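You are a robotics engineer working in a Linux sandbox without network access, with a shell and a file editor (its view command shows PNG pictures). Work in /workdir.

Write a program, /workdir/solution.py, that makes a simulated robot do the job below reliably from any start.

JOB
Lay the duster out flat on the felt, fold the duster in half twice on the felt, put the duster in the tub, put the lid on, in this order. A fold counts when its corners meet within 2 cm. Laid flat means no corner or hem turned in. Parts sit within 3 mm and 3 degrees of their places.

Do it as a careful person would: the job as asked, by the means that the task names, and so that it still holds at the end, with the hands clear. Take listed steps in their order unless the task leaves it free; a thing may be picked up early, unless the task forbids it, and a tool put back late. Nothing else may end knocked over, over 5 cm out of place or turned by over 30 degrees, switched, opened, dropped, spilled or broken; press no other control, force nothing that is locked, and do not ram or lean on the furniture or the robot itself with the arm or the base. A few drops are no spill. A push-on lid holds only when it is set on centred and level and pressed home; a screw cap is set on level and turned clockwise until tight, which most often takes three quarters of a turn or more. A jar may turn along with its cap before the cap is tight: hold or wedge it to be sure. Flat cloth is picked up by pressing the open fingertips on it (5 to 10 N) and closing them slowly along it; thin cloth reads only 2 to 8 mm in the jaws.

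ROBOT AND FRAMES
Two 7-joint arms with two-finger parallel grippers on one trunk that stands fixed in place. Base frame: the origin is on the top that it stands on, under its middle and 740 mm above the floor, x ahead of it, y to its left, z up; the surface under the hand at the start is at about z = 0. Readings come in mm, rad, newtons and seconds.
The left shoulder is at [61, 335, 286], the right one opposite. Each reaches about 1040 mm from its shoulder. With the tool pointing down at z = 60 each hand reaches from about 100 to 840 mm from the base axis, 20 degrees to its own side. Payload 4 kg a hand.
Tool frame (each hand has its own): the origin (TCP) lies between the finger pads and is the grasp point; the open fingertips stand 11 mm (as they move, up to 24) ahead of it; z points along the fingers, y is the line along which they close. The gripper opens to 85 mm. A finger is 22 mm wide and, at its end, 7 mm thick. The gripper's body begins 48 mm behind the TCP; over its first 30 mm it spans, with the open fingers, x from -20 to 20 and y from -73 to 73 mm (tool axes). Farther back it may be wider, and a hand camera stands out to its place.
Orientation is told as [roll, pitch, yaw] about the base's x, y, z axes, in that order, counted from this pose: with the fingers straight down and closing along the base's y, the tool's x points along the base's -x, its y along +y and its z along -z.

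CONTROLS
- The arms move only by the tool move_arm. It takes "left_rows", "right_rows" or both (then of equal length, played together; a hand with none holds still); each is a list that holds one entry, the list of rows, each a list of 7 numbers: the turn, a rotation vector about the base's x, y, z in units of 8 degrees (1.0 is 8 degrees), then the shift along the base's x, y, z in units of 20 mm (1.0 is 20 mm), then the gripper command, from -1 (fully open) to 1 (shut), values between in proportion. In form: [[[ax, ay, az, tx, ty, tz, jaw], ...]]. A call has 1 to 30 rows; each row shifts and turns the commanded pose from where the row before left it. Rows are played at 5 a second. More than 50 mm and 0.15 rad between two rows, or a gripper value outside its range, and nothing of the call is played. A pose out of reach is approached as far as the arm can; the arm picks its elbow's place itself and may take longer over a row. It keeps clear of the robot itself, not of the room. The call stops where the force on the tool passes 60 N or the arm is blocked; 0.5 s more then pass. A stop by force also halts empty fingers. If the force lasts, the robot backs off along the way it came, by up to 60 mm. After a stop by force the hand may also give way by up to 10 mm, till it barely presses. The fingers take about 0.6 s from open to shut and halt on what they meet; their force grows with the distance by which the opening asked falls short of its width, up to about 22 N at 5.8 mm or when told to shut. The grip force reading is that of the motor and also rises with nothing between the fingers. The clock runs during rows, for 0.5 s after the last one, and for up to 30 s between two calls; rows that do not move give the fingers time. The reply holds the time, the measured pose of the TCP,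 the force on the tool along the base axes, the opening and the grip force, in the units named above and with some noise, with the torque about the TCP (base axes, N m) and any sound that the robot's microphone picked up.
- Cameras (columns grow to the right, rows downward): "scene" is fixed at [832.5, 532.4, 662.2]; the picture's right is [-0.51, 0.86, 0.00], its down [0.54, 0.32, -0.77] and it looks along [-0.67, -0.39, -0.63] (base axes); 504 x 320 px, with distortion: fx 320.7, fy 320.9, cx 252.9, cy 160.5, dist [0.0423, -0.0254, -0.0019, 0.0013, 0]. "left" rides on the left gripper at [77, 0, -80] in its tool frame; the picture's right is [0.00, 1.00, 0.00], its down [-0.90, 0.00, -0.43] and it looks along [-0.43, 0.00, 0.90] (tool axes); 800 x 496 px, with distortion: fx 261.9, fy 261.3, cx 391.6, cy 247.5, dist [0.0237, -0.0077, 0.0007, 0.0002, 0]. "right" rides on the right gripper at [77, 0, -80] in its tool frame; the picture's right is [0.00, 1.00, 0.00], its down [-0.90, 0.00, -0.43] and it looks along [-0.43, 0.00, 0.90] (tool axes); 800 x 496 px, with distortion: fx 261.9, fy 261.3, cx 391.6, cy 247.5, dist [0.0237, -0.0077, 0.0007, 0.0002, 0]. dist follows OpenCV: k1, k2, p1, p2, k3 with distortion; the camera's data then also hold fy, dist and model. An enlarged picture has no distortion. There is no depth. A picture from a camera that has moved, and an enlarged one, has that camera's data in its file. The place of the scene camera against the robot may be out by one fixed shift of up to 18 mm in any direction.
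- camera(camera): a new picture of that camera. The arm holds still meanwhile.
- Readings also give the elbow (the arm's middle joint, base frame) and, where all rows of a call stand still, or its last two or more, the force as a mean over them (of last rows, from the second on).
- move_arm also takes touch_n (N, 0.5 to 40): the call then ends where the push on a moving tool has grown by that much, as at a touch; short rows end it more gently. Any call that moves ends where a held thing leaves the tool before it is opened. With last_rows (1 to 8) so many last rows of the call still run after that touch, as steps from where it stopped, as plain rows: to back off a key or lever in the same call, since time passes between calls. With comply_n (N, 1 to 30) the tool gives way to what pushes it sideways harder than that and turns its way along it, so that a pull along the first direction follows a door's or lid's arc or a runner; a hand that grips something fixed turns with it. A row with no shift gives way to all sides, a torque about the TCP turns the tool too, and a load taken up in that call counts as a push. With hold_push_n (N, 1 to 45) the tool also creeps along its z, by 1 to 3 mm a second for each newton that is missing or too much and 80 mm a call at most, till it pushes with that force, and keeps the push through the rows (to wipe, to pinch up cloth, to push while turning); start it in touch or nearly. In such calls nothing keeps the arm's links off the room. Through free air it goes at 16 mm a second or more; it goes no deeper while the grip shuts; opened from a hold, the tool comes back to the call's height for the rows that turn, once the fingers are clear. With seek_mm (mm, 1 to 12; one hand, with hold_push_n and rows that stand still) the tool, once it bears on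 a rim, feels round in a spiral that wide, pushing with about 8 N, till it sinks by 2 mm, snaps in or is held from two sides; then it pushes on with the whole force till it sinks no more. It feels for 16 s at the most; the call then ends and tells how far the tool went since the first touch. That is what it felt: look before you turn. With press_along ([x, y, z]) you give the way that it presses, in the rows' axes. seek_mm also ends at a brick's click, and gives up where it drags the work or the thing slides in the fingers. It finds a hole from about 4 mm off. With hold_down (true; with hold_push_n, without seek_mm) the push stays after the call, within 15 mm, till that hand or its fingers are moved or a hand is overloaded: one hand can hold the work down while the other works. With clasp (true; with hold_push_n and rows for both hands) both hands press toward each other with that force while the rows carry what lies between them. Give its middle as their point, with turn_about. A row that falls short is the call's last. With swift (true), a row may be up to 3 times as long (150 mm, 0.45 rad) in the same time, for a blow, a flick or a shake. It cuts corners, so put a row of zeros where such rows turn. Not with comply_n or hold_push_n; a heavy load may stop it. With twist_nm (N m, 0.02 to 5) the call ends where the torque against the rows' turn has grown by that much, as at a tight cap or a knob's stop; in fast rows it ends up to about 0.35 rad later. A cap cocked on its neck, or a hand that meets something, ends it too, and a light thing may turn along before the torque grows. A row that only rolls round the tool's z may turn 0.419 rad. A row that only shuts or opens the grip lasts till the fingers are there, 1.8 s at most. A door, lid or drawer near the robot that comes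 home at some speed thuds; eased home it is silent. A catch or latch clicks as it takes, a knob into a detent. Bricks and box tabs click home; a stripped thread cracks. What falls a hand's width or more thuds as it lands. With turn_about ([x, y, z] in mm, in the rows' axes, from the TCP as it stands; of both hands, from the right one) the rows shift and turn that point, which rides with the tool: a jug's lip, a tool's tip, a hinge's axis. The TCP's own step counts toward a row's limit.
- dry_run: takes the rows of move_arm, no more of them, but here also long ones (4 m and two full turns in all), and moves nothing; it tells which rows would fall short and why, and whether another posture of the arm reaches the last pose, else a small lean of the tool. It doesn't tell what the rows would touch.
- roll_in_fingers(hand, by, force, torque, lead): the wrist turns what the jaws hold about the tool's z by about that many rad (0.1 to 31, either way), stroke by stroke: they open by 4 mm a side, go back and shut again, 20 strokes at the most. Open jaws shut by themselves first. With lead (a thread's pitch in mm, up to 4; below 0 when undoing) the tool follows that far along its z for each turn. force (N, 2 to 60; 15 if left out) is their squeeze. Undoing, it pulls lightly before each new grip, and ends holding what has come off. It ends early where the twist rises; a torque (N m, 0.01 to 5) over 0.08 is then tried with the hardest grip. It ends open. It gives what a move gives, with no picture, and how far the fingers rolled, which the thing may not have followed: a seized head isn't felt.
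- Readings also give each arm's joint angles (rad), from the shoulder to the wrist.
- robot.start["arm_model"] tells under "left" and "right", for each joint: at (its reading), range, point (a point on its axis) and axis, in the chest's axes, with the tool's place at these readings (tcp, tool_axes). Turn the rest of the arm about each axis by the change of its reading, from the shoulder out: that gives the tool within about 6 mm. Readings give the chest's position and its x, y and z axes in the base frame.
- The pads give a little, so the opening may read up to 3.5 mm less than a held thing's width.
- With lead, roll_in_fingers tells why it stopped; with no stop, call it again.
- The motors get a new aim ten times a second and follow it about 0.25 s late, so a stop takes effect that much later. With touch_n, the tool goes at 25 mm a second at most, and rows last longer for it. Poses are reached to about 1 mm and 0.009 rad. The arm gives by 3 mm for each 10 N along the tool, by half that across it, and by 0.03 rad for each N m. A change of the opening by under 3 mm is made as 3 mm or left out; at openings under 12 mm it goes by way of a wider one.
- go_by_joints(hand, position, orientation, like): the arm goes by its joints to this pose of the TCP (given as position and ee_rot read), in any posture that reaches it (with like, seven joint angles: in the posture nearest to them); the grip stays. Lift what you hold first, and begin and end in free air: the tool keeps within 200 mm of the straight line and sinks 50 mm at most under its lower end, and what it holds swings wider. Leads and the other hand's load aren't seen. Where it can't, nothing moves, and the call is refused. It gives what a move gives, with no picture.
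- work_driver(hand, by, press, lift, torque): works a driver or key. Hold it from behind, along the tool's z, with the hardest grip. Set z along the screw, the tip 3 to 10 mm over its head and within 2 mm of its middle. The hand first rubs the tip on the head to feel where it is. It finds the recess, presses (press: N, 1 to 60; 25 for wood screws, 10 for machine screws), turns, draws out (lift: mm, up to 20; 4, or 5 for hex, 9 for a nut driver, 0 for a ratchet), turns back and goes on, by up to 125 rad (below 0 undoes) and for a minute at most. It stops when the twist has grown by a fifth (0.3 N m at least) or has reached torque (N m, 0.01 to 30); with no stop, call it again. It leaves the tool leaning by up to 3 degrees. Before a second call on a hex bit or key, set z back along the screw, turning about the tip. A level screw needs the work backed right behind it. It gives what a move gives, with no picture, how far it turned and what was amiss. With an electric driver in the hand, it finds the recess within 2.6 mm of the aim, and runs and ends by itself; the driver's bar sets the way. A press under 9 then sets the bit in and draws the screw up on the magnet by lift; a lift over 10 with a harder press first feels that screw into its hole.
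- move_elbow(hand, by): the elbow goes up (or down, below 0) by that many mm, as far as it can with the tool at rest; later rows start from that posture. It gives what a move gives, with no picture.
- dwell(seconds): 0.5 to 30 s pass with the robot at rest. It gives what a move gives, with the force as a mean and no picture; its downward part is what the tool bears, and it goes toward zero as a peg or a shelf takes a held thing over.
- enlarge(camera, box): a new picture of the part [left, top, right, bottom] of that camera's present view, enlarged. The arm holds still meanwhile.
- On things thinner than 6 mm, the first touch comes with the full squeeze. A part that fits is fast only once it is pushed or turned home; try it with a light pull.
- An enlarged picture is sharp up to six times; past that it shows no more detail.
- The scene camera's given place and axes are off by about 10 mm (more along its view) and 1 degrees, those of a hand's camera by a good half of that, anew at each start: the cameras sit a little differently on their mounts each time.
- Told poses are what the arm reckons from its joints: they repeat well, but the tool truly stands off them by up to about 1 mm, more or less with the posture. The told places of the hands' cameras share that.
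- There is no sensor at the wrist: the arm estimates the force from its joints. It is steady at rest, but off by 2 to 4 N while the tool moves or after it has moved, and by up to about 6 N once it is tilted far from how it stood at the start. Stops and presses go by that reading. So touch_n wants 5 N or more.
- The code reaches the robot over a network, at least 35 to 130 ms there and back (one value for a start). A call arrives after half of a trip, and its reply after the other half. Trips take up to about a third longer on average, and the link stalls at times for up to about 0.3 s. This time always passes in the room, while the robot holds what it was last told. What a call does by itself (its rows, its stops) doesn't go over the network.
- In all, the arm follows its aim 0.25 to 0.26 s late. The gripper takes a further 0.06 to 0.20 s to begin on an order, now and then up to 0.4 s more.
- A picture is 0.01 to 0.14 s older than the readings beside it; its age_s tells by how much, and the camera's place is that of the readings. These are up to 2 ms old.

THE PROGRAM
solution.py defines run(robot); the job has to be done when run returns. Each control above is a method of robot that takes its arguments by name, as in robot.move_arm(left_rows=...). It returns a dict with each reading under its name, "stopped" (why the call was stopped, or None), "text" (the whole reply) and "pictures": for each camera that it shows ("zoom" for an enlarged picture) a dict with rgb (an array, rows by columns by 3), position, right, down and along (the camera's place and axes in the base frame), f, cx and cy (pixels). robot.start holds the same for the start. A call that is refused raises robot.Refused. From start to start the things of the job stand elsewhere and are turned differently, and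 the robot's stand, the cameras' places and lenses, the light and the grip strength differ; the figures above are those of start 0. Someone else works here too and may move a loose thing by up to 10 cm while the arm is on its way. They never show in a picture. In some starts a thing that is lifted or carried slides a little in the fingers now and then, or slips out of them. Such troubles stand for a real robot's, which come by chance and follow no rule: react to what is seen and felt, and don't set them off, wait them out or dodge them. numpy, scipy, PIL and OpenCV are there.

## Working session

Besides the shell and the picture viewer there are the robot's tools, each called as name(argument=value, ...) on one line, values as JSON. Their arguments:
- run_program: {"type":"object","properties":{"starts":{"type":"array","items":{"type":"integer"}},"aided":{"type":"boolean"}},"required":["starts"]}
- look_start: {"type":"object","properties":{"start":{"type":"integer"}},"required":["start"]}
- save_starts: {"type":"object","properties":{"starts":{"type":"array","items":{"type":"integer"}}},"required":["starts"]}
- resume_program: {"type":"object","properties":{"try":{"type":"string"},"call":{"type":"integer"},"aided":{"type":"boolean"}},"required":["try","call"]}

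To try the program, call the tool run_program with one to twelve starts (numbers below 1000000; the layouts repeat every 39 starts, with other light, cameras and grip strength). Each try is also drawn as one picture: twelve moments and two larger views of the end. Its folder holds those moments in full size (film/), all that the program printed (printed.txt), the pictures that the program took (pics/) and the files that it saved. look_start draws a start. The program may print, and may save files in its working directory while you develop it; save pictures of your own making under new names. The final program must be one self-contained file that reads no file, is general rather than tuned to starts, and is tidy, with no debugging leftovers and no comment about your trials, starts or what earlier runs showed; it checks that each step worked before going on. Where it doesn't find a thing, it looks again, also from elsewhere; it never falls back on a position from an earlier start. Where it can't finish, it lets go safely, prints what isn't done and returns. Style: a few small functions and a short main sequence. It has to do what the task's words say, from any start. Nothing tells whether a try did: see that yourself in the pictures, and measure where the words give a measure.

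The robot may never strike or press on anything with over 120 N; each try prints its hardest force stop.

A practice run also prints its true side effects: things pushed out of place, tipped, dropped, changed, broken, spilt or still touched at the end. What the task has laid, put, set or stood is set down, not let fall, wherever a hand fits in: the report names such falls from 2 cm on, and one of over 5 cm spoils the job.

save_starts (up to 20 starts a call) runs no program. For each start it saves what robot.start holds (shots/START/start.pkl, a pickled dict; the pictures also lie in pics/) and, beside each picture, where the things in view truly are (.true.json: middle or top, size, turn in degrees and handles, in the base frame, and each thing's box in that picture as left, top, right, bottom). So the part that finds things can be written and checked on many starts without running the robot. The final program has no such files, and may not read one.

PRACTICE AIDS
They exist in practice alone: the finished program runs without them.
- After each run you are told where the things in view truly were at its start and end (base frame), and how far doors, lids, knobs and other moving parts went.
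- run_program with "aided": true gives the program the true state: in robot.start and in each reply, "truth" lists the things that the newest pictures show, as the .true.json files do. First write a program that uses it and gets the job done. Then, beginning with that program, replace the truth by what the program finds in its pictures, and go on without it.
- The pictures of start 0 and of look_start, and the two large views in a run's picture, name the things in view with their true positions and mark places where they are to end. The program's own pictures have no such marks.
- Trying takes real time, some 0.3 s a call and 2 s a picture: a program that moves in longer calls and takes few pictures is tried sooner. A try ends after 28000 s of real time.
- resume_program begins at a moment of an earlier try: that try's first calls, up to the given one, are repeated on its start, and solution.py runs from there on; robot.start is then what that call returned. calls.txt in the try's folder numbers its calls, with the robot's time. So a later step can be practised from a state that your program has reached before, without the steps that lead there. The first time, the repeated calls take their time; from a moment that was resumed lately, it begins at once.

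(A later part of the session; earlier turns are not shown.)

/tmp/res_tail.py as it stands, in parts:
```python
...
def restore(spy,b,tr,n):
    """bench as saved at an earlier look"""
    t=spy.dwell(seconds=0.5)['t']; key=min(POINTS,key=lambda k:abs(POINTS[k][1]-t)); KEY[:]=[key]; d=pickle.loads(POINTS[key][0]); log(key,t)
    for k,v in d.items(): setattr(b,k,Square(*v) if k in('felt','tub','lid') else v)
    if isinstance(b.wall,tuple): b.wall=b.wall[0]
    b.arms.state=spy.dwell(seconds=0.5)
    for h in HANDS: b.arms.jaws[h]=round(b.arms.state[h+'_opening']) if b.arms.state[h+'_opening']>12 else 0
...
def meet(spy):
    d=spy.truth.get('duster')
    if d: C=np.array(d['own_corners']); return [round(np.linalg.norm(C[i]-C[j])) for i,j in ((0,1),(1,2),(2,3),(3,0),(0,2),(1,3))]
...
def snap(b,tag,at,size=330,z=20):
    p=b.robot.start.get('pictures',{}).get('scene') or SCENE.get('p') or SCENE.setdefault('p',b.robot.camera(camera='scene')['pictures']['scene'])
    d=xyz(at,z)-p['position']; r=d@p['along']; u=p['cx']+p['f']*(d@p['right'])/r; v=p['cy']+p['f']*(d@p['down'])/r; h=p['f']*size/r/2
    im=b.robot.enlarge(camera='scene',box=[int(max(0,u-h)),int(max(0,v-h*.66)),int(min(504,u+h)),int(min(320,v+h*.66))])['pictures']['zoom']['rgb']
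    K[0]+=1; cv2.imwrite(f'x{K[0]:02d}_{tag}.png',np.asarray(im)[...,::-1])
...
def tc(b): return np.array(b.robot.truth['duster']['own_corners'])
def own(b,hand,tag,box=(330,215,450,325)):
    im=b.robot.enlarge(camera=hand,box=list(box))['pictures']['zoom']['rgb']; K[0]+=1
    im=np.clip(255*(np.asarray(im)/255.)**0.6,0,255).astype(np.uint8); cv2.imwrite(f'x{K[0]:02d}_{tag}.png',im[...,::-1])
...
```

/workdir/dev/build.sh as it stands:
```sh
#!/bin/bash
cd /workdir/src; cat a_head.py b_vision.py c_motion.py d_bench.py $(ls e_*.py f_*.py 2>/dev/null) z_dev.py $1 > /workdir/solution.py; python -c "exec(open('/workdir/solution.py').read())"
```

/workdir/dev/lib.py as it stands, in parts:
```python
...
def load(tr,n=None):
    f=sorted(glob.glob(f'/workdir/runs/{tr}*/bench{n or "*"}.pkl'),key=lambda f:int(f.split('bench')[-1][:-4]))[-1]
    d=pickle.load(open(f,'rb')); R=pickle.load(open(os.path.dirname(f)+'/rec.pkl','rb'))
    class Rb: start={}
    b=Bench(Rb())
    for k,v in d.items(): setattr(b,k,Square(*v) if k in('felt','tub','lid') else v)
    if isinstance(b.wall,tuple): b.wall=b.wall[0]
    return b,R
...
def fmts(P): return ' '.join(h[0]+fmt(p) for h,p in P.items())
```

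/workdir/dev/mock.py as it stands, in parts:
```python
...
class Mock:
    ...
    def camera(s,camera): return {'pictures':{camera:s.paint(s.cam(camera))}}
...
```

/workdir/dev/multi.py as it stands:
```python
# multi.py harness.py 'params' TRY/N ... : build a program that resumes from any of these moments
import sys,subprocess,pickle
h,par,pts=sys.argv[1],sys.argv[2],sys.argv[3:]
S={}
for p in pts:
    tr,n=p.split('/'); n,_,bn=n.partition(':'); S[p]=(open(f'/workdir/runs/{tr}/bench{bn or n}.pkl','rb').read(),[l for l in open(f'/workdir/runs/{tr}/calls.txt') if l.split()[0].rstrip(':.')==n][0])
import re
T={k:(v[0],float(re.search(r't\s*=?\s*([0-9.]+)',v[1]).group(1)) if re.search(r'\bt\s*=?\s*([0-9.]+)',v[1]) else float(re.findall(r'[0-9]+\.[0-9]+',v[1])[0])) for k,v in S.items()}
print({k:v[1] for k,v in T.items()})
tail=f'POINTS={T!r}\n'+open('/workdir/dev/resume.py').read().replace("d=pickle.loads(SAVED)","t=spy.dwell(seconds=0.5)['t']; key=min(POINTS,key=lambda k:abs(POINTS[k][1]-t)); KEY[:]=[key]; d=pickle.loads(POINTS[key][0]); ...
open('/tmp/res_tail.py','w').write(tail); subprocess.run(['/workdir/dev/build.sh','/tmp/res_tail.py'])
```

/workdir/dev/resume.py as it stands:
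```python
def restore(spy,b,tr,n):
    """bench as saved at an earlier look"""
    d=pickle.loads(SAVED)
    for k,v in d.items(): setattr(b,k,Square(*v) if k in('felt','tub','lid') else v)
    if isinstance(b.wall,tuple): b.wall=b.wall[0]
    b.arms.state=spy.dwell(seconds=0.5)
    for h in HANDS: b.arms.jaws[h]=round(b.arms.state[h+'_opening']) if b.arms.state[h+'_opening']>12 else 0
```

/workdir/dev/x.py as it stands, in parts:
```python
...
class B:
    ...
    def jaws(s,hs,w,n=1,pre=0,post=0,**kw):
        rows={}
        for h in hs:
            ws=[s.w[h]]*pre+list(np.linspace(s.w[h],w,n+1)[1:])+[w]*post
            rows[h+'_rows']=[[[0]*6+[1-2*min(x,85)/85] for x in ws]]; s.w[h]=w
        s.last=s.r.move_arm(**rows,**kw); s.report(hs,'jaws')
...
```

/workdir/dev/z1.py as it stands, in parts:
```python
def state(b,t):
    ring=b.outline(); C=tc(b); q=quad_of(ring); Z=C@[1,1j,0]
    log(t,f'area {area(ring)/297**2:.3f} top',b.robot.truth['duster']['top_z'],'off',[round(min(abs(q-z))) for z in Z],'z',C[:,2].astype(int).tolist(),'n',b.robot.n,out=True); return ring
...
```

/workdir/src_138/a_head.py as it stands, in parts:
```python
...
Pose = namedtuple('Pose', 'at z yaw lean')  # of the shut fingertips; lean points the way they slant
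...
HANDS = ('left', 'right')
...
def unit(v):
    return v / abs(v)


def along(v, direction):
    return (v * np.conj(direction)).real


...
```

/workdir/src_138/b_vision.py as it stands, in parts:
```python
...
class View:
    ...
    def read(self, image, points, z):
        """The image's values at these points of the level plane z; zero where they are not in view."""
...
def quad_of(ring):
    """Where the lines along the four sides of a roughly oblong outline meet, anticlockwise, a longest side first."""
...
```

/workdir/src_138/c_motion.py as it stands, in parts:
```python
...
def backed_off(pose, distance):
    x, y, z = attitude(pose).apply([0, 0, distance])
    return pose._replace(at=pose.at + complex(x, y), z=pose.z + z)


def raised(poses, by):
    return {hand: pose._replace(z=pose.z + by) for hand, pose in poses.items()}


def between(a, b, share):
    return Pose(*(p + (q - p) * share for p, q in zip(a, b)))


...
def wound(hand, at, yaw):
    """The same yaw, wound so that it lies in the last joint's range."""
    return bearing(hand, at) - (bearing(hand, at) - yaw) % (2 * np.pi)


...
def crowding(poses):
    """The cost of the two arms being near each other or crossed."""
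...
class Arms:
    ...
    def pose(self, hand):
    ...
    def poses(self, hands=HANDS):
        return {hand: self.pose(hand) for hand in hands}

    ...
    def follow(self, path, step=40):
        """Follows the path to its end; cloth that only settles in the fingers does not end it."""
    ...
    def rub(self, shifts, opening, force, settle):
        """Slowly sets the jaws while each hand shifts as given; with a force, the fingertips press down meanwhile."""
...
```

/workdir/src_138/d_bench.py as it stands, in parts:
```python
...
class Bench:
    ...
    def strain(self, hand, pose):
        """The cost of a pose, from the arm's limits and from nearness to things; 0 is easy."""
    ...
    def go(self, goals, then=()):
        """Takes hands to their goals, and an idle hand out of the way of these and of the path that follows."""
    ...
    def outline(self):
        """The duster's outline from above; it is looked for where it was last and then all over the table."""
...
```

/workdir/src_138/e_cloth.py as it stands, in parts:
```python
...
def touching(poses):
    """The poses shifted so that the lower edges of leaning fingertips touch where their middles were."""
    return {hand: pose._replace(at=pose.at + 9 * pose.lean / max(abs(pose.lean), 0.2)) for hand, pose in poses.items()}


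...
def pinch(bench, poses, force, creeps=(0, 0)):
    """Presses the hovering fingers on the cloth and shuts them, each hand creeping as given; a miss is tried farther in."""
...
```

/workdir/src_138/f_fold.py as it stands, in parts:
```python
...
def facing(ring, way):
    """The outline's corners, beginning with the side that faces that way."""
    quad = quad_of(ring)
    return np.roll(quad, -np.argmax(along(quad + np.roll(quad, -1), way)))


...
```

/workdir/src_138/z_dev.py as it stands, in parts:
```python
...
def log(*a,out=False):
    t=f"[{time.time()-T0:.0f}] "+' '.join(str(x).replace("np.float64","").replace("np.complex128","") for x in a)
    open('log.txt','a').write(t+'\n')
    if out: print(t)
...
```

```bash
cd /workdir; ls runs/138_start119/*.pkl runs/138_start143/*.pkl | tr '\n' ' '; grep -E "best_fold" runs/138_start119/log.txt runs/138_start143/log.txt runs/138_start129/log.txt | cut -c1-200; cat dev/chain.py; cat dev/mont.py dev/ed.py; cat dev/lib.py
```

```text
runs/138_start119/bench104.pkl runs/138_start119/bench121.pkl runs/138_start119/bench143.pkl runs/138_start119/bench163.pkl runs/138_start119/bench187.pkl runs/138_start119/bench203.pkl runs/138_start119/bench22.pkl runs/138_start119/bench224.pkl runs/138_start119/bench234.pkl runs/138_start119/bench250.pkl runs/138_start119/bench260.pkl runs/138_start119/bench277.pkl runs/138_start119/bench298.pkl runs/138_start119/bench315.pkl runs/138_start119/bench336.pkl runs/138_start119/bench353.pkl runs/138_start119/bench374.pkl runs/138_start119/bench398.pkl runs/138_start119/bench414.pkl runs/138_start119/bench446.pkl runs/138_start119/bench466.pkl runs/138_start119/bench47.pkl runs/138_start119/bench484.pkl runs/138_start119/bench494.pkl runs/138_start119/bench513.pkl runs/138_start119/bench531.pkl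 runs/138_start119/bench549.pkl runs/138_start119/bench570.pkl runs/138_start119/bench590.pkl runs/138_start119/bench600.pkl runs/138_start119/bench617.pkl runs/138_start119/bench637.pkl runs/138_start119/bench647.pkl runs/138_start119/bench653.pkl runs/138_start119/bench677.pkl runs/138_start119/bench68.pkl runs/138_start119/bench697.pkl runs/138_start119/bench710.pkl runs/138_start119/bench730.pkl runs/138_start119/bench740.pkl runs/138_start119/bench87.pkl runs/138_start119/rec.pkl runs/138_start143/bench112.pkl runs/138_start143/bench129.pkl runs/138_start143/bench146.pkl runs/138_start143/bench170.pkl runs/138_start143/bench195.pkl runs/138_start143/bench219.pkl runs/138_start143/bench22.pkl runs/138_start143/bench239.pkl runs/138_start143/bench262.pkl runs/138_start143/bench282.pkl runs/138_start143/bench303.pkl runs/138_start143/bench323.pkl runs/138_start143/bench333.pkl runs/138_start143/bench352.pkl runs/138_start143/bench370.pkl runs/138_start143/bench387.pkl runs/138_start143/bench409.pkl runs/138_start143/bench430.pkl runs/138_start143/bench44.pkl runs/138_start143/bench447.pkl runs/138_start143/bench464.pkl runs/138_start143/bench484.pkl runs/138_start143/bench504.pkl runs/138_start143/bench523.pkl runs/138_start143/bench541.pkl runs/138_start143/bench558.pkl runs/138_start143/bench583.pkl runs/138_start143/bench604.pkl runs/138_start143/bench627.pkl runs/138_start143/bench65.pkl runs/138_start143/bench651.pkl runs/138_start143/bench672.pkl runs/138_start143/bench693.pkl runs/138_start143/bench715.pkl runs/138_start143/bench735.pkl runs/138_start143/bench75.pkl runs/138_start143/bench754.pkl runs/138_start143/bench771.pkl runs/138_start143/bench793.pkl runs/138_start143/bench93.pkl runs/138_start143/rec.pkl runs/138_start119/log.txt:[258]   best_fold l(482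,446,0 y-134 l0) r(296,251,0 y-134 l0) -> l(368,360,3 y-75 l0) r(439,100,3 y-75 l0) 0s
runs/138_start119/log.txt:[321]   best_fold r(352,225,0 y16 l0) l(466,259,0 y-164 l13) -> r(325,320,11 y15 l0) l(439,351,11 y-165 l13) 0s
runs/138_start119/log.txt:[1392]   best_fold l(456,508,0 y-135 l0) r(260,311,0 y-135 l0) -> l(367,364,3 y-75 l0) r(440,96,3 y-75 l0) 0s
runs/138_start119/log.txt:[1729]   best_fold r(435,138,0 y-134 l0) l(623,335,0 y-134 l0) -> r(503,116,3 y-75 l0) l(431,379,3 y-75 l0) 0s
runs/138_start119/log.txt:[1814]   best_fold l(513,258,0 y-165 l0) r(400,229,0 y15 l19) -> l(512,351,11 y-165 l0) r(400,321,11 y15 l19) 0s
runs/138_start143/log.txt:[251]   best_fold l(488,383,0 y-134 l0) r(299,190,0 y-134 l0) -> l(369,362,3 y-75 l0) r(438,101,3 y-75 l0) 0s
runs/138_start143/log.txt:[310]   best_fold r(351,220,0 y-167 l0) l(470,247,0 y-167 l13) -> r(311,203,11 y-135 l0) l(398,290,11 y-135 l13) 0s
runs/138_start143/log.txt:[1032]   best_fold l(408,454,0 y-134 l0) r(220,260,0 y-134 l0) -> l(369,362,3 y-75 l0) r(438,101,3 y-75 l0) 0s
runs/138_start143/log.txt:[1094]   best_fold r(363,220,0 y10 l0) l(473,239,0 y-170 l13) -> r(329,322,11 y15 l0) l(436,351,11 y-165 l13) 0s
runs/138_start143/log.txt:[1695]   best_fold l(422,457,0 y-135 l0) r(223,262,0 y-135 l0) -> l(368,366,3 y-75 l0) r(440,97,3 y-75 l0) 0s
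runs/138_start143/log.txt:[1773]   best_fold r(349,216,0 y-164 l0) l(467,249,0 y-164 l13) -> r(311,203,11 y-135 l0) l(398,290,11 y-135 l13) 0s
runs/138_start129/log.txt:[373]   best_fold r(404,125,0 y-151 l0) l(641,258,0 y-151 l0) -> r(503,117,3 y-76 l0) l(436,381,3 y-76 l0) 0s
runs/138_start129/log.txt:[434]   best_fold l(530,260,0 y-168 l0) r(407,234,0 y12 l13) -> l(483,316,11 y-166 l0) r(361,285,11 y14 l13) 0s
runs/138_start129/log.txt:[1049]   best_fold l(335,256,0 y-227 l7) r(521,53,0 y-227 l0) -> l(372,366,3 y-256 l7) r(439,99,3 y-256 l0) 0s
runs/138_start129/log.txt:[2336]   best_fold r(375,122,0 y-155 l0) l(626,239,0 y-155 l0) -> r(504,114,3 y-76 l0) l(436,383,3 y-76 l0) 0s
runs/138_start129/log.txt:[2417]   best_fold l(532,256,0 y-167 l0) r(411,228,0 y13 l13) -> l(482,316,11 y-166 l0) r(363,286,11 y14 l13) 0s
exec(open('/workdir/dev/lib.py').read())
from multiprocessing import Pool
def bench_of(n):
    T={}
    for f in glob.glob(f'/workdir/shots/{n}/pics/*.true.json'): T.update({t['name']:t for t in json.load(open(f))['things']})
    class Rb: start={}
    b=Bench(Rb()); S=lambda k,s:Square(complex(*T[k].get('top',T[k].get('centre'))[:2]),np.exp(1j*np.radians(T[k]['yaw'])),s)
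    b.felt,b.tub,b.lid=S('felt',420),S('tub',190),S('tub lid',192)
    standing=np.array([MAST,*SHOULDER.values(),b.tub.at,b.lid.at])-b.felt.at
    b.wall=-min(b.felt.axis*QUARTERS,key=lambda way:along(standing,way).max()); plan_lays(b); return b
def box(m,way,l,w):
    q=m+way*np.array([l+1j*w,-l+1j*w,-l-1j*w,l-1j*w])/2
    return np.concatenate([np.linspace(a,c,int(abs(c-a)/2),endpoint=False) for a,c in zip(q,np.roll(q,-1))])
class Stop(Exception): pass
G=globals(); _bf=best_fold; GOT=[]
def best_fold(b,holds,lay,spots):
    r=_bf(b,holds,lay,spots); sc=[c for c,m,w in spots if m==r[3] and w==r[4]][0]; GOT.append((r,sc,fold_cost(b,r[0],*r[1:],99)[0])); raise Stop
def one(n):
    t0=time.time(); b=bench_of(n); _,m,w=b.hem.spots[0]; out=dict(n=n,felt=b.felt,tub=b.tub,lid=b.lid,rings=[box(m,w,291,291)],txt=''); GOT.clear()
    try:
        try: fold_once(b,out['rings'][0])
        except Stop: pass
        (P,ahead,lay,m,w),sc,fc=GOT[-1]; out['txt']+=f'f1 {sc:.1f}+{fc:.1f} {time.time()-t0:.0f}s '; t0=time.time(); out['rings'].append(box(m,w,148,297))
        try: fold_again(b,out['rings'][1],-w)
        except Stop: pass
        (P,ahead,lay,m,w2),sc,fc=GOT[-1]; out['txt']+=f'f2 {sc:.1f}+{fc:.1f} {time.time()-t0:.0f}s turn {np.degrees(np.angle(w2/ahead)):.0f} '; out['rings'].append(box(m,w2,148,148)); f=-w*w2/ahead
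        c,h,p,path=stowing_plan(b,m+74*(w2+f),f,w2,TUB_LEANS); out['txt']+=f'stow {c:.1f} {h}'
        if h: out['path']=[p]+path; out['txt']+=f' {fmt(p)} {fmt(path[-1])}'
    except Hitch as e: out['txt']+=str(e)
    return {k:tuple(v) if isinstance(v,Square) else [tuple(x) for x in v] if k=='path' else v for k,v in out.items()}
if __name__=='__main__':
    R=Pool(os.cpu_count()).map(one,[int(x) for x in sys.argv[1:]] or range(39),1); W=np.full((5*260,8*250,3),255,np.uint8)
    for i,r in enumerate(R):
        print(r['n'],r['txt']); ox,oy=(i%8)*250,(i//8)*260; c0=r['felt'][0]
        def px(z): z=z-c0; return (int(ox+140-z.imag*0.3),int(oy+150-z.real*0.3))
        for k,col in(('felt',(120,120,120)),('tub',(0,0,255)),('lid',(150,150,0))):
            c,a,s=r[k]; cv2.polylines(W,[np.array([px(c+a*s/2*k) for k in(1+1j,-1+1j,-1-1j,1-1j)])],True,col,1)
        for ring,col in zip(r['rings'][1:],((0,200,255),(0,120,200))): cv2.polylines(W,[np.array([px(z) for z in ring])],True,col,1)
        if 'path' in r: cv2.polylines(W,[np.array([px(p[0]) for p in r['path']])],False,(255,0,0),2)
        cv2.putText(W,str(r['n']),(ox+5,oy+20),0,0.6,(0,0,0),2)
    cv2.imwrite('/workdir/view/m.png',W)
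import sys,glob,cv2,numpy as np
d=sys.argv[1]; pat=sys.argv[2] if len(sys.argv)>2 else 'x*.png'; cols=int(sys.argv[3]) if len(sys.argv)>3 else 3
import os
if not os.path.isdir(d): d=sorted(glob.glob(f'/workdir/runs/{d}*'))[-1]
fs=sorted(glob.glob(d+'/'+pat)); W=int(sys.argv[4]) if len(sys.argv)>4 else 520; H=int(W*0.68); ims=[]
for f in fs:
    im=cv2.imread(f); k=min(W/im.shape[1],H/im.shape[0]); im=cv2.resize(im,None,fx=k,fy=k,interpolation=cv2.INTER_AREA)
    o=np.zeros((H,W,3),np.uint8); o[:im.shape[0],:im.shape[1]]=im[:H,:W]; cv2.putText(o,os.path.basename(f)[:-4],(3,H-5),0,0.4,(0,255,255),1); ims.append(o)
while len(ims)%cols: ims.append(np.zeros((H,W,3),np.uint8))
cv2.imwrite('/workdir/view/m.png',np.vstack([np.hstack(ims[i:i+cols]) for i in range(0,len(ims),cols)]))
import re
def sub(f,a,b,n=1):
    p='/workdir/src/'+f+'.py'; s=open(p).read(); assert s.count(a)>=1,(f,a); assert n!=1 or s.count(a)==1,(f,a,s.count(a)); open(p,'w').write(s.replace(a,b))
def func(f,name,new):
    p='/workdir/src/'+f+'.py'; s=open(p).read(); m=re.search(r'^def '+name+r'\(.*?(?=^\S|\Z)',s[:],re.S|re.M)
    i=s.index('\ndef '+name+'(')+1; m=re.search(r'\n\n\n(?=\S)',s[i:]); j=i+m.start() if m else len(s.rstrip('\n'))
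    open(p,'w').write(s[:i]+new.strip('\n')+s[j:] if new.strip() else s[:i]+s[j+3:])
import pickle,json,time,glob,os,sys
exec(''.join(open(f).read() for f in sorted(glob.glob('/workdir/src/[a-f]_*.py'))))
def loadpic(f):
    p=json.load(open(f[:-4]+'.json')); p['rgb']=cv2.imread(f)[...,::-1].copy(); return p
def sq(q): return None if not q else f'({q.at.real:.1f},{q.at.imag:.1f} {np.degrees(np.angle(q.axis)):.1f} {q.side:.1f})'
def load(tr,n=None):
    f=sorted(glob.glob(f'/workdir/runs/{tr}*/bench{n or "*"}.pkl'),key=lambda f:int(f.split('bench')[-1][:-4]))[-1]
    d=pickle.load(open(f,'rb')); R=pickle.load(open(os.path.dirname(f)+'/rec.pkl','rb'))
    class Rb: start={}
    b=Bench(Rb())
    for k,v in d.items(): setattr(b,k,Square(*v) if k in('felt','tub','lid') else v)
    if isinstance(b.wall,tuple): b.wall=b.wall[0]
    return b,R
def fmt(p): return f'({p.at.real:.0f},{p.at.imag:.0f},{p.z:.0f} y{np.degrees(p.yaw):.0f} l{np.degrees(abs(p.lean)):.0f})'
def fmts(P): return ' '.join(h[0]+fmt(p) for h,p in P.items())
```

```bash
cd /workdir; cat > dev/p1.py <<'E'
def longway(ring,b):
    q=quad_of(ring); C=(tc(b)@[1,1j,0]).mean(); ways=[-1j*unit(y-x) for x,y in zip(q,np.roll(q,-1))]
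    return max(ways,key=lambda w:along(ring.mean()-C,w))
PR=dict(W=38,sx=27,sy=11,lift=(129,64),t=35,t0=8,hw=50,hang=65,hend=100,hlean=0.35,slean=0.2,hz=3,top=75,over=6,pitch=0.35,V=1,stop=9)
def page_plans(b,ring,to_spine):
    q=facing(ring,-to_spine); out=[]
    for (c0,c1,s0,s1) in ((q[0],q[1],q[3],q[2]),(q[1],q[0],q[2],q[3])):
        u=unit(c1-c0); s=1j*u*np.sign(along(s0-c0,1j*u)); sg=np.sign((s/u).imag); d=unit(u+s)
        for (H,S),hs,ss in product(permutations(HANDS),(1,-1),(1,-1)):
            def Y(h,at,deg,side): return wound(h,at,np.angle(u*np.exp(1j*sg*np.radians(deg))*side))
            at=s0+u*PR['sx']-s*PR['sy']; Sp=Pose(at,0,Y(S,at,90,ss),s*-PR['slean']*0.5)
            Su=Pose(c0+d*PR['lift'][0],PR['lift'][1],Sp.yaw,-s*PR['slean'])
            at=c0+d*PR['t']; yh=Y(H,at,PR['hang'],hs); Hp=Pose(at,PR['hz'],yh,PR['hlean']*np.exp(1j*yh)*hs)
            m=PR['t']/2**.5
            He=Pose(c1-u*(m-PR['over'])+s*m,6,yh+sg*np.radians(PR['hend']-PR['hang']),s*0.15+u*PR['pitch'])
            Se=Pose(s1-u*(46-PR['over'])-s*PR['sy'],8,Sp.yaw,-s*PR['slean']+u*PR['pitch'])
            mid={H:between(Hp,He,0.5)._replace(z=PR['top']),S:between(Sp,Se,0.52)._replace(z=PR['top'],lean=Su.lean+u*PR['pitch']/2)}
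            stops=[{S:Sp},{H:Hp,S:Su},mid,{H:He,S:Se}]
            costs=[round(crowding(st)+sum(b.strain(h,p) for h,p in st.items()),1) for st in stops]
            out.append((max(costs),costs,H,S,stops,c0,c1,u,s))
    return sorted(out,key=cost_of)
def test(spy,b):
    restore(spy,b,0,0); ring=b.outline(); A=b.arms
    plans=page_plans(b,ring,longway(ring,b))
    for p in plans[:3]: log(p[1],fmts(p[4][1]),fmts(p[4][3]),out=True)
    _,_,H,S,stops,c0,c1,u,s=plans[PR.get('plan',0)]; d=unit(u+s)
    Z0=tc(b)@[1,1j,0]; idx=sorted(range(4),key=lambda k:(along(Z0[k]-c0,u)>150,-tc(b)[k,2]))
    def st(tag,at=None,size=300,z=30):
        if at is not None and PR['V']: snap(b,tag,at+22-28j,size,z)
        else: spy.camera(camera='scene')
        Q=tc(b); Z=Q@[1,1j,0]
        log(tag,spy.n,[(int(along(Z[k]-c0,u)),int(along(Z[k]-c0,s)),int(Q[k,2])) for k in idx],'max',max(meet(spy)),[(h[0],A.state[h+'_opening'],int(along(A.pose(h).at-c0,u)),int(along(A.pose(h).at-c0,s)),int(A.pose(h).z)) for h in (H,S)],out=True)
    st('before')
    Sp=touching(stops[0]); Hp=stops[1][H]; H0=Hp._replace(at=c0+d*PR['t0'])
    A.jaws.update({S:PR['W'],H:PR['hw']}); b.go({S:backed_off(Sp[S],70),H:backed_off(H0,70)._replace(at=H0.at-s*50)})
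    pinch(b,Sp,8,[u*(PR['W']/2-2)]); st('pinched')
    now=A.pose(S); Su=stops[1][S]
    A.follow([{S:now._replace(z=22)},{S:between(now,Su,0.45)._replace(z=Su.z*0.8)},{S:Su}],15); st('flap',c0+(u+s)*50,260)
    A.follow([{H:backed_off(H0,30)},{H:H0}],20); 
    if PR['V']: own(b,H,'Hcam',(200,100,600,400))
    A.follow([{H:Hp}],10); st('in',c0+(u+s)*50,260)
    A.rub({H:0},0,0,0); st('shut',c0+(u+s)*50,260)
    A.follow([{H:Hp._replace(z=30,at=Hp.at+u*8),S:Su._replace(at=Su.at+u*8)}],12); st('up',c0+(u+s)*50,260)
    if PR['stop']<1: return
    He,Se=stops[3][H],stops[3][S]; top=PR['top']
    def arc(sh,z): return {H:between(Hp,He,sh)._replace(z=z),S:between(Su,Se,max(0,(sh-0.25)/0.75))._replace(z=max(z,Su.z*(sh<0.5)))}
    A.follow([arc(0.12,0.7*top),arc(0.3,top),arc(0.5,top)],18); st('top',c0+u*146+s*74,330)
    A.follow([arc(0.7,0.9*top),arc(0.9,0.5*top),arc(0.99,20),{H:He,S:Se}],15); st('down',c0+u*230+s*74,260,10)
    A.rub({H:u*12,S:u*12},26,0,0); st('open',c0+u*230+s*74,260,10)
    P=A.poses(); A.follow([{H:P[H]._replace(at=P[H].at+u*22,z=9),S:P[S]._replace(at=P[S].at+u*45,z=10)}],8); A.follow([raised(A.poses(),70)],25)
    b.duster=c0+u*220+s*74; ring=b.outline(); st('free',ring.mean(),240,10)
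E
python dev/multi.py p1.py '' 138_start119/87 && python - <<'E'
exec(open('/workdir/dev/lib.py').read())
b,R=load('138_start119',87); r=[x for x in R if x['n']==87][0]
exec(open('/workdir/dev/p1.py').read())
for p in page_plans(b,r['ring'],np.exp(1j*np.radians(16)))[:6]: print(p[1],fmts(p[4][1]),fmts(p[4][3]))
E
```

```text
{'138_start119/87': 175.5}
[0, np.float64(11.9), np.float64(2.0), 0] r(401,110,3 y41 l20) l(447,192,64 y-164 l11) r(330,356,6 y6 l22) l(440,368,8 y-164 l23)
[0, np.float64(4.2), np.float64(7.6), np.float64(13.2)] r(401,110,3 y-139 l20) l(447,192,64 y-164 l11) r(330,356,6 y-174 l22) l(440,368,8 y-164 l23)
[np.float64(2.1), np.float64(15.7), np.float64(14.5), np.float64(26.4)] r(401,110,3 y41 l20) l(447,192,64 y-344 l11) r(330,356,6 y6 l22) l(440,368,8 y-344 l23)
[0, np.float64(65.2), np.float64(9.5), np.float64(2.0)] r(332,350,3 y-9 l20) l(414,305,64 y-164 l11) r(403,104,6 y26 l22) l(501,155,8 y-164 l23)
[0, np.float64(65.2), np.float64(9.5), np.float64(13.2)] r(332,350,3 y-189 l20) l(414,305,64 y-164 l11) r(403,104,6 y-154 l22) l(501,155,8 y-164 l23)
[np.float64(15.7), np.float64(75.1), np.float64(20.5), np.float64(29.0)] r(332,350,3 y-9 l20) l(414,305,64 y-344 l11) r(403,104,6 y26 l22) l(501,155,8 y-344 l23)
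```

```bash
cd /workdir; python dev/multi.py p1.py 'PR.update(hang=76)' 138_start119/87
```

```text
{'138_start119/87': 175.5}
```

resume_program(try="138_start119", call=87, aided=true)

```text
start 119: the program ran to its end; ended at 222 s after 35 calls; force stops 0; side effects: none; picture: runs/139_start119/film.png
truly, at the start (base frame, mm): duster middle [199.0, 77.0, 17.0], its own corners [[311.0, 62.0, 5.0], [261.0, -10.0, 6.0], [125.0, 131.0, 1.0], [252.0, 153.0, 4.0]], 29% lying open; felt top [474.0, 276.0, 0.0], turned 45.0 degrees; duster tub top [768.0, 477.0, 4.0], turned 46.0 degrees; tub middle [768.0, 477.0, 25.0], turned 46.0 degrees; tub lid middle [545.0, 630.0, 17.0], turned -54.0 degrees
truly, at the end (base frame, mm): duster middle [390.0, 354.0, 5.0], its own corners [[294.0, 376.0, 1.0], [373.0, 317.0, 5.0], [362.0, 311.0, 5.0], [298.0, 373.0, 8.0]], 24% lying open; felt top [474.0, 276.0, 0.0], turned 45.0 degrees; duster tub top [768.0, 477.0, 4.0], turned 46.0 degrees; tub middle [768.0, 477.0, 25.0], turned 46.0 degrees; tub lid middle [545.0, 630.0, 17.0], turned -54.0 degrees
[324] [0, (5.2), (0.7), 0] r(402,110,3 y30 l20) l(447,192,64 y-164 l11) r(331,356,6 y6 l22) l(441,368,8 y-164 l23)
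[324] [0, (4.6), (7.3), (13.3)] r(402,110,3 y-150 l20) l(447,192,64 y-164 l11) r(331,356,6 y-174 l22) l(441,368,8 y-164 l23)
[324] [(2.2), (9.0), (12.3), (26.6)] r(402,110,3 y30 l20) l(447,192,64 y-344 l11) r(331,356,6 y6 l22) l(441,368,8 y-344 l23)
[325] before 6 [(3, 1, 1), (3, -4, 1), (289, -3, 9), (298, -3, 1)] max 295 [('r', 44.9, 56, -320, 230), ('l', 84.7, 150, 70, 300)]
[351] pinched 12 [(0, 11, 1), (-2, 7, 1), (284, 2, 9), (294, 3, 2)] max 297 [('r', 50.9, 5, -45, 68), ('l', 4.1, 40, 130, 1)]
[362] flap 15 [(18, 43, 1), (19, 41, 2), (285, 2, 9), (294, 3, 1)] max 279 [('r', 50.9, 5, -45, 68), ('l', 3.1, 95, 88, 58)]
[373] in 19 [(25, 50, 1), (24, 47, 2), (285, 2, 9), (294, 3, 1)] max 274 [('r', 50.4, 24, 24, 2), ('l', 3.1, 95, 88, 58)]
[386] shut 21 [(22, 51, 1), (20, 55, 1), (285, 2, 9), (294, 3, 2)] max 279 [('r', 0.0, 23, 24, 3), ('l', 3.1, 95, 88, 58)]
[390] up 23 [(28, 54, 1), (30, 56, 3), (284, 2, 9), (294, 3, 2)] max 271 [('r', 0.0, 32, 24, 28), ('l', 3.1, 100, 91, 64)]
[397] top 25 [(96, 64, 1), (98, 66, 4), (286, 2, 9), (294, 3, 2)] max 207 [('r', 0.0, 152, 25, 74), ('l', 3.1, 147, 105, 74)]
[406] down 27 [(202, 42, 6), (201, 28, 7), (289, 4, 8), (294, 0, 1)] max 101 [('r', 0.0, 281, 25, 5), ('l', 3.1, 261, 133, 7)]
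[412] open 29 [(202, 42, 6), (201, 29, 6), (287, 2, 6), (292, -1, 1)] max 101 [('r', 25.9, 292, 25, 8), ('l', 25.9, 273, 133, 9)]
[423] free 35 [(231, 54, 5), (228, 42, 5), (306, -1, 8), (310, -4, 1)] max 99 [('r', 25.9, 56, -320, 229), ('l', 84.7, 220, 73, 299)]
[423] end t 221.8 calls 35 [(0.49), (0.23)]
```

```bash
cd /workdir; python dev/mont.py runs/139_start119 'x*.png' 3 560
```

```text
(no output)
```

View /workdir/view/m.png

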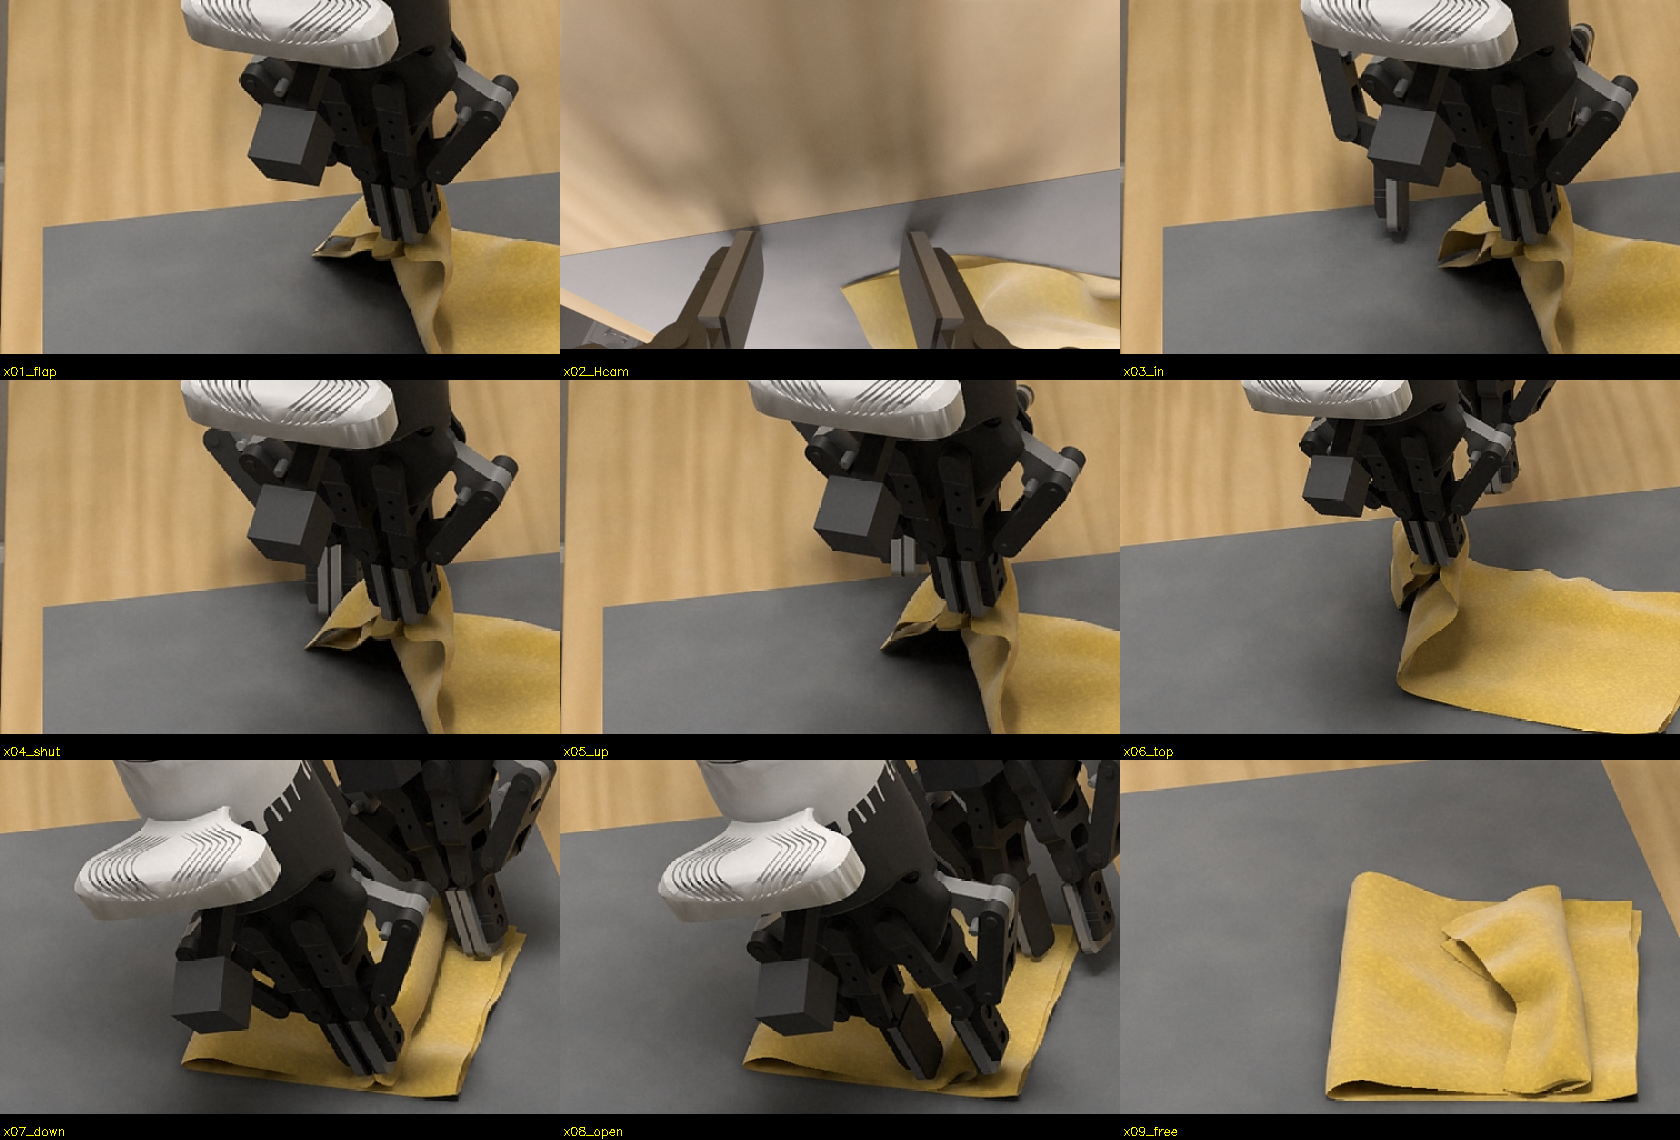

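```bash
cd /workdir; cat dev/g9.py | head -60; for r in $(ls runs | grep -E "^(12[2-9]|13[01])_"); do echo "== $r"; cut -c1-200 runs/$r/printed.txt | grep -v "^\[.*end t" | head -12; done
```

```text
def stage(b,tag,at,z=20,size=330):
    snap(b,tag,at+22-28j,size,z); Q=tc(b); log(tag,[tuple(int(x) for x in q) for q in Q],meet(b.robot),[b.arms.state[h+'_opening'] for h in HANDS],out=True)
_wo2=wipe_off
def wipe_off(b,w):
    _wo2(b,w); stage(b,'free',b.duster,size=400)
_rc2=release_crease
def release_crease(b):
    _rc2(b); stage(b,'free',b.duster)
_tr2=take_crease
def take_crease(b,p,*a):
    r=_tr2(b,p,*a); stage(b,'ridge',b.duster); return r
_lt2=lay_in_tub
def lay_in_tub(b,held,*a):
    stage(b,'bite',b.duster,size=260); A=b.arms; f=A.follow; n=[0]
    def follow(*aa,**k):
        f(*aa,**k); n[0]+=1
        if n[0]<3: stage(b,'carry',A.pose(list(held)[0]).at,70,330)
    A.follow=follow
    try: _lt2(b,held,*a)
    finally: del A.follow
    stage(b,'in',b.tub.at,20,300)
def longway(ring,b):
    """the way to the spine or crease, from the true corners"""
    q=quad_of(ring); C=(tc(b)@[1,1j,0]).mean(); ways=[-1j*unit(y-x) for x,y in zip(q,np.roll(q,-1))]
    return max(ways,key=lambda w:along(ring.mean()-C,w))
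FROM,TO=0,3
CREASE=None
def test(spy,b):
    restore(spy,b,0,0); ring=b.outline()
    if FROM==0: way=fold_once(b,ring); ring=b.outline()
    else: way=longway(ring,b) if FROM==1 else CREASE
    if FROM<=1:
        is_folded(b,ring,way,297)
        if TO==1: return
        way=fold_again(b,ring,way); ring=b.outline()
    is_folded(b,ring,way,148.5)
    if TO==2: return
    stow(b,ring,way); ring=tub_contents(b); lies_neatly(b,ring)

SW=46; SIN=20; SCR=1; STF=9; SLEAN=0.03; OPENC=0; SOUT=30
TUB_LAY=((-195,215),(-150,185),(-70,135),(-5,92),(45,60),(72,34),(76,14))
def stowing_plan(bench, grip, leans):
    best = 2 * OUT, None, 0, 0
    for hand, side in product(HANDS, (1j, -1j)):
        yaw = wound(hand, grip.at, np.angle(grip.inward * side))
        pinch_cost, pose = bench.stance(hand, Pose(grip.at, 0, yaw, SLEAN * grip.inward), SIDE_LEAN * np.exp(1j * yaw))
        for way, lean in product(bench.tub.axis * QUARTERS*unit(1+1j), leans):
            cost = pinch_cost + 30 * abs(pose.lean - SLEAN * grip.inward) ** 2 + 25 * lean.imag ** 2 + 3 * (lean.real - 0.25) ** 2
            cost += abs(np.angle(-way / grip.inward)) / 2 + abs(bench.tub.at - 190 * way - grip.at) / 300
            if cost < best[0]:
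                path = tub_path({hand: pose}, -grip.inward, bench.tub, way, lean)
                cost += max(bench.strain(hand, path[k][hand]) for k in (2, 3, -1))
                best = min(best, (cost, {hand: pose}, way, lean), key=cost_of)
    return best
def stow(bench, ring, to_crease):
    arms, quad = bench.arms, quad_of(ring); C=(tc(bench)@[1,1j,0]).mean()
    k=np.argmax(abs(quad-C)*(-1 if OPENC else 1)); ahead=unit(quad[k]-quad[(k+2)%4]); tip=ring[np.argmax(along(ring,ahead))]; tip=quad[k]+ahead*along(tip-quad[k],ahead)
    bench.tub = bench.measure(TUB, bench.tub)
    SIDE[0]=-np.sign((to_crease/ahead).imag); c, poses, way, lean = stowing_plan(bench, Grip(tip - (SIN-1j*PSH*SIDE[0]) * ahead, -ahead), TUB_LEANS)
    log('plan',c,fmts(poses),np.degrees(np.angle(way)),lean,'blunt',abs(tip-quad[k]))
== 122_start61
[117]   folded? 148 1 n5 len 151 wid 151 way 105 [5, 5, 19, 11, 9, 16] [(73, -70), (75, -68), (76, -52), (77, -63)]
[146] EXC Hitch('the pinch missed some layers') [('test', 1750), ('stow', 1346)]
== 123_start61
[6]   folded? 148 1 n5 len 151 wid 151 way 105 [5, 5, 19, 11, 9, 16] [(74, -70), (75, -68), (76, -52), (77, -63)]
[44] bite [(340, 205, 1), (344, 201, 1), (347, 197, 3), (339, 216, 1)] [6, 5, 21, 11, 11, 16] [9.6, 18.0]
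[46]   stow pinch left 9.6 [6, 5, 21, 11, 11, 16] l(394,318,2 y-167 l2)
[71] carry [(648, 349, 1), (613, 295, 1), (640, 336, 24), (673, 378, 13)] [64, 54, 55, 40, 28, 103] [8.8, 18.0]
[88] carry [(655, 331, 1), (658, 265, 1), (637, 376, 32), (665, 373, 8)] [66, 117, 37, 44, 58, 108] [8.8, 18.0]
[107] in [(687, 356, 9), (676, 327, 33), (664, 415, 11), (676, 390, 16)] [39, 91, 28, 36, 63, 65] [30.0, 18.0]
[110]   neat? 0 n29 196x138 fill 0.83 out 53 [39, 91, 28, 36, 63, 65]
== 124_start61
[6]   folded? 148 1 n5 len 151 wid 151 way 105 [5, 5, 19, 11, 9, 16] [(74, -70), (75, -68), (76, -52), (77, -63)]
[12] EXC AttributeError("'NoneType' object has no attribute 'items'") [('test', 1750), ('stow', 1772), ('fmts', 1554)]
== 125_start61
[6]   folded? 148 1 n5 len 151 wid 151 way 105 [5, 5, 19, 11, 9, 16] [(74, -70), (75, -68), (76, -52), (77, -63)]
[49] bite [(346, 204, 1), (349, 201, 1), (353, 199, 5), (343, 216, 1)] [4, 6, 20, 12, 9, 16] [2.4, 18.0]
[51]   stow pinch left 2.4 [4, 6, 20, 12, 9, 16] l(436,335,2 y-213 l2)
[83] carry [(594, 471, 37), (591, 458, 39), (593, 450, 43), (583, 482, 49)] [13, 9, 34, 20, 22, 27] [2.4, 18.0]
[114] carry [(639, 478, 1), (632, 473, 1), (632, 463, 4), (661, 497, 1)] [9, 10, 45, 29, 17, 38] [2.4, 18.0]
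[162] in [(686, 466, 25), (679, 458, 23), (679, 449, 18), (701, 486, 25)] [11, 10, 44, 25, 20, 36] [30.4, 18.0]
[166]   neat? 0 n29 154x158 fill 0.91 out 8 [11, 10, 44, 25, 20, 36]
== 126_start61
[3]   folded? 148 1 n5 len 151 wid 151 way 105 [5, 5, 19, 11, 9, 16] [(73, -70), (75, -68), (76, -52), (77, -63)]
[30] bite [(365, 235, 6), (368, 233, 3), (361, 237, 22), (355, 238, 2)] [5, 21, 21, 11, 17, 14] [8.4, 18.0]
[31]   stow pinch left 8.4 [5, 21, 21, 11, 17, 14] l(371,235,2 y-213 l2)
[53] carry [(463, 346, 3), (579, 409, 213), (571, 396, 234), (477, 360, 3)] [248, 26, 252, 20, 260, 239] [2.8, 18.0]
[69] carry [(611, 266, 3), (768, 428, 94), (761, 415, 115), (594, 290, 11)] [243, 26, 233, 30, 239, 237] [2.8, 18.0]
[96] in [(703, 284, 1), (883, 435, 5), (890, 435, 5), (693, 300, 7)] [235, 7, 239, 20, 240, 233] [29.6, 18.0]
[100]   neat? 0 n29 256x171 fill 0.82 out 64 [235, 7, 239, 20, 240, 233]
== 127_start61
[6]   folded? 148 1 n5 len 151 wid 151 way 105 [5, 5, 19, 11, 9, 16] [(74, -70), (75, -68), (76, -52), (77, -63)]
[36] bite [(344, 205, 1), (347, 202, 1), (351, 200, 5), (342, 217, 1)] [4, 6, 20, 12, 9, 16] [3.6, 18.0]
[62] carry [(408, 386, 1), (408, 381, 1), (410, 379, 5), (415, 395, 1)] [5, 5, 17, 11, 8, 16] [3.6, 18.0]
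[83] carry [(524, 438, 1), (522, 434, 1), (523, 432, 4), (532, 446, 1)] [4, 4, 17, 11, 7, 16] [3.6, 18.0]
[104] carry [(686, 466, 41), (682, 462, 42), (682, 461, 45), (693, 476, 37)] [6, 3, 20, 13, 8, 18] [3.6, 18.0]
[144] in [(686, 466, 26), (682, 461, 26), (682, 461, 28), (693, 475, 22)] [6, 2, 19, 12, 7, 18] [23.6, 18.0]
[148]   neat? 0 n29 150x154 fill 0.93 out 10 [6, 2, 19, 12, 7, 18]
== 128_start61
[4]   folded? 148 1 n5 len 151 wid 151 way 105 [5, 5, 19, 11, 9, 16] [(74, -70), (75, -68), (76, -52), (77, -63)]
[27] bite [(346, 203, 1), (349, 199, 1), (353, 198, 5), (343, 215, 1)] [5, 6, 20, 12, 9, 17] [3.2, 18.0]
[42] carry [(408, 376, 1), (408, 371, 1), (411, 370, 5), (414, 386, 1)] [5, 5, 17, 12, 8, 16] [3.2, 18.0]
[56] carry [(521, 423, 1), (519, 417, 1), (521, 416, 4), (529, 431, 1)] [6, 4, 17, 11, 8, 17] [3.2, 18.0]
[70] carry [(673, 450, 30), (671, 448, 33), (673, 450, 36), (679, 458, 27)] [4, 4, 13, 10, 6, 14] [3.2, 18.0]
[93] in [(675, 452, 5), (674, 449, 9), (677, 449, 14), (680, 459, 5)] [5, 6, 14, 9, 10, 12] [24.0, 18.0]
[95]   neat? 0 n29 153x151 fill 0.95 out 5 [5, 6, 14, 9, 10, 12]
== 129_start61
[4]   folded? 297 1 n5 len 152 wid 304 way 14 [295, 5, 291, 10, 292, 293] [(-151, -67), (-148, -65), (143, -68), (144, -78)]
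[42] free [(335, 413, 2), (418, 130, 1), (419, 132, 5), (343, 412, 4)] [295, 5, 290, 8, 293, 292] [50.4, 50.4]
[42] EXC Hitch('the pinch missed a layer') [('test', 1754), ('fold_again', 1291), ('take_crease', 1740), ('take_crease', 1697), ('take_crease', 1272)]
== 130_start61
[44] W44 F8 E8 C1 s1 read (2.4, 2.8) 2.4 bottom,top: pinch [33 36] lift [-4 -3] after [292 286] [4, 8]
[85] W44 F8 E8 C1 s-1 read (2.8, 2.8) 2.8 bottom,top: pinch [34 44] lift [9 7] after [291 280] [5, 9]
[116] W50 F8 E8 C1 s1 read (9.2, 8.8) 9.2 bottom,top: pinch [33 39] lift [ 3 10] after [292 276] [17, 7]
[158] W50 F8 E8 C1 s-1 read (9.6, 8.4) 9.6 bottom,top: pinch [30 28] lift [-2 -1] after [297 280] [14, 7]
[189] W44 F12 E8 C1 s1 read (2.4, 2.8) 2.0 bottom,top: pinch [34 35] lift [-5 -3] after [295 287] [9, 7]
[224] W44 F12 E8 C1 s-1 read (1.6, 2.8) 1.6 bottom,top: pinch [31 33] lift [-4 -6] after [285 267] [21, 7]
[274] W44 F8 E3 C1 s1 read (8.8, 2.8) 8.4 bottom,top: pinch [28 34] lift [2 6] after [294 269] [30, 7]
[324] W44 F8 E3 C1 s-1 read (2.8, 2.8) 2.4 bottom,top: pinch [15 18] lift [-2  9] after [293 260] [29, 9]
[368] W50 F12 E12 C1 s1 read (3.6, 2.4) 3.2 bottom,top: pinch [41 43] lift [-3 -3] after [291 256] [32, 11]
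[417] W50 F12 E12 C1 s-1 read (9.2, 3.2) 8.8 bottom,top: pinch [36 36] lift [-1 -3] after [294 259] [33, 9]
[455] W44 F6 E8 C1 s1 read (3.2, 3.2) 3.2 bottom,top: pinch [37 38] lift [1 0] after [296 265] [29, 8]
[497] W56 F8 E5 C1 s-1 read (6.8, 3.2) 6.4 bottom,top: pinch [41 38] lift [-2 -1] after [294 263] [33, 6]
== 131_start61
[4]   folded? 148 1 n5 len 151 wid 151 way 105 [5, 5, 19, 11, 9, 16] [(74, -70), (75, -68), (76, -52), (77, -63)]
[8]   stow plan 2.6 left (452,351,0 y-210 l2) (578,375,30 y-264 l16) (850,429,14 y-264 l23)
[84] in [(676, 454, 12), (673, 450, 12), (676, 451, 16), (681, 460, 7)] [5, 5, 14, 9, 5, 14] [23.6, 18.0]
[88]   neat? 1 n25 153x151 fill 0.95 out 5 rim -11.8 [5, 5, 14, 9, 5, 14]
```

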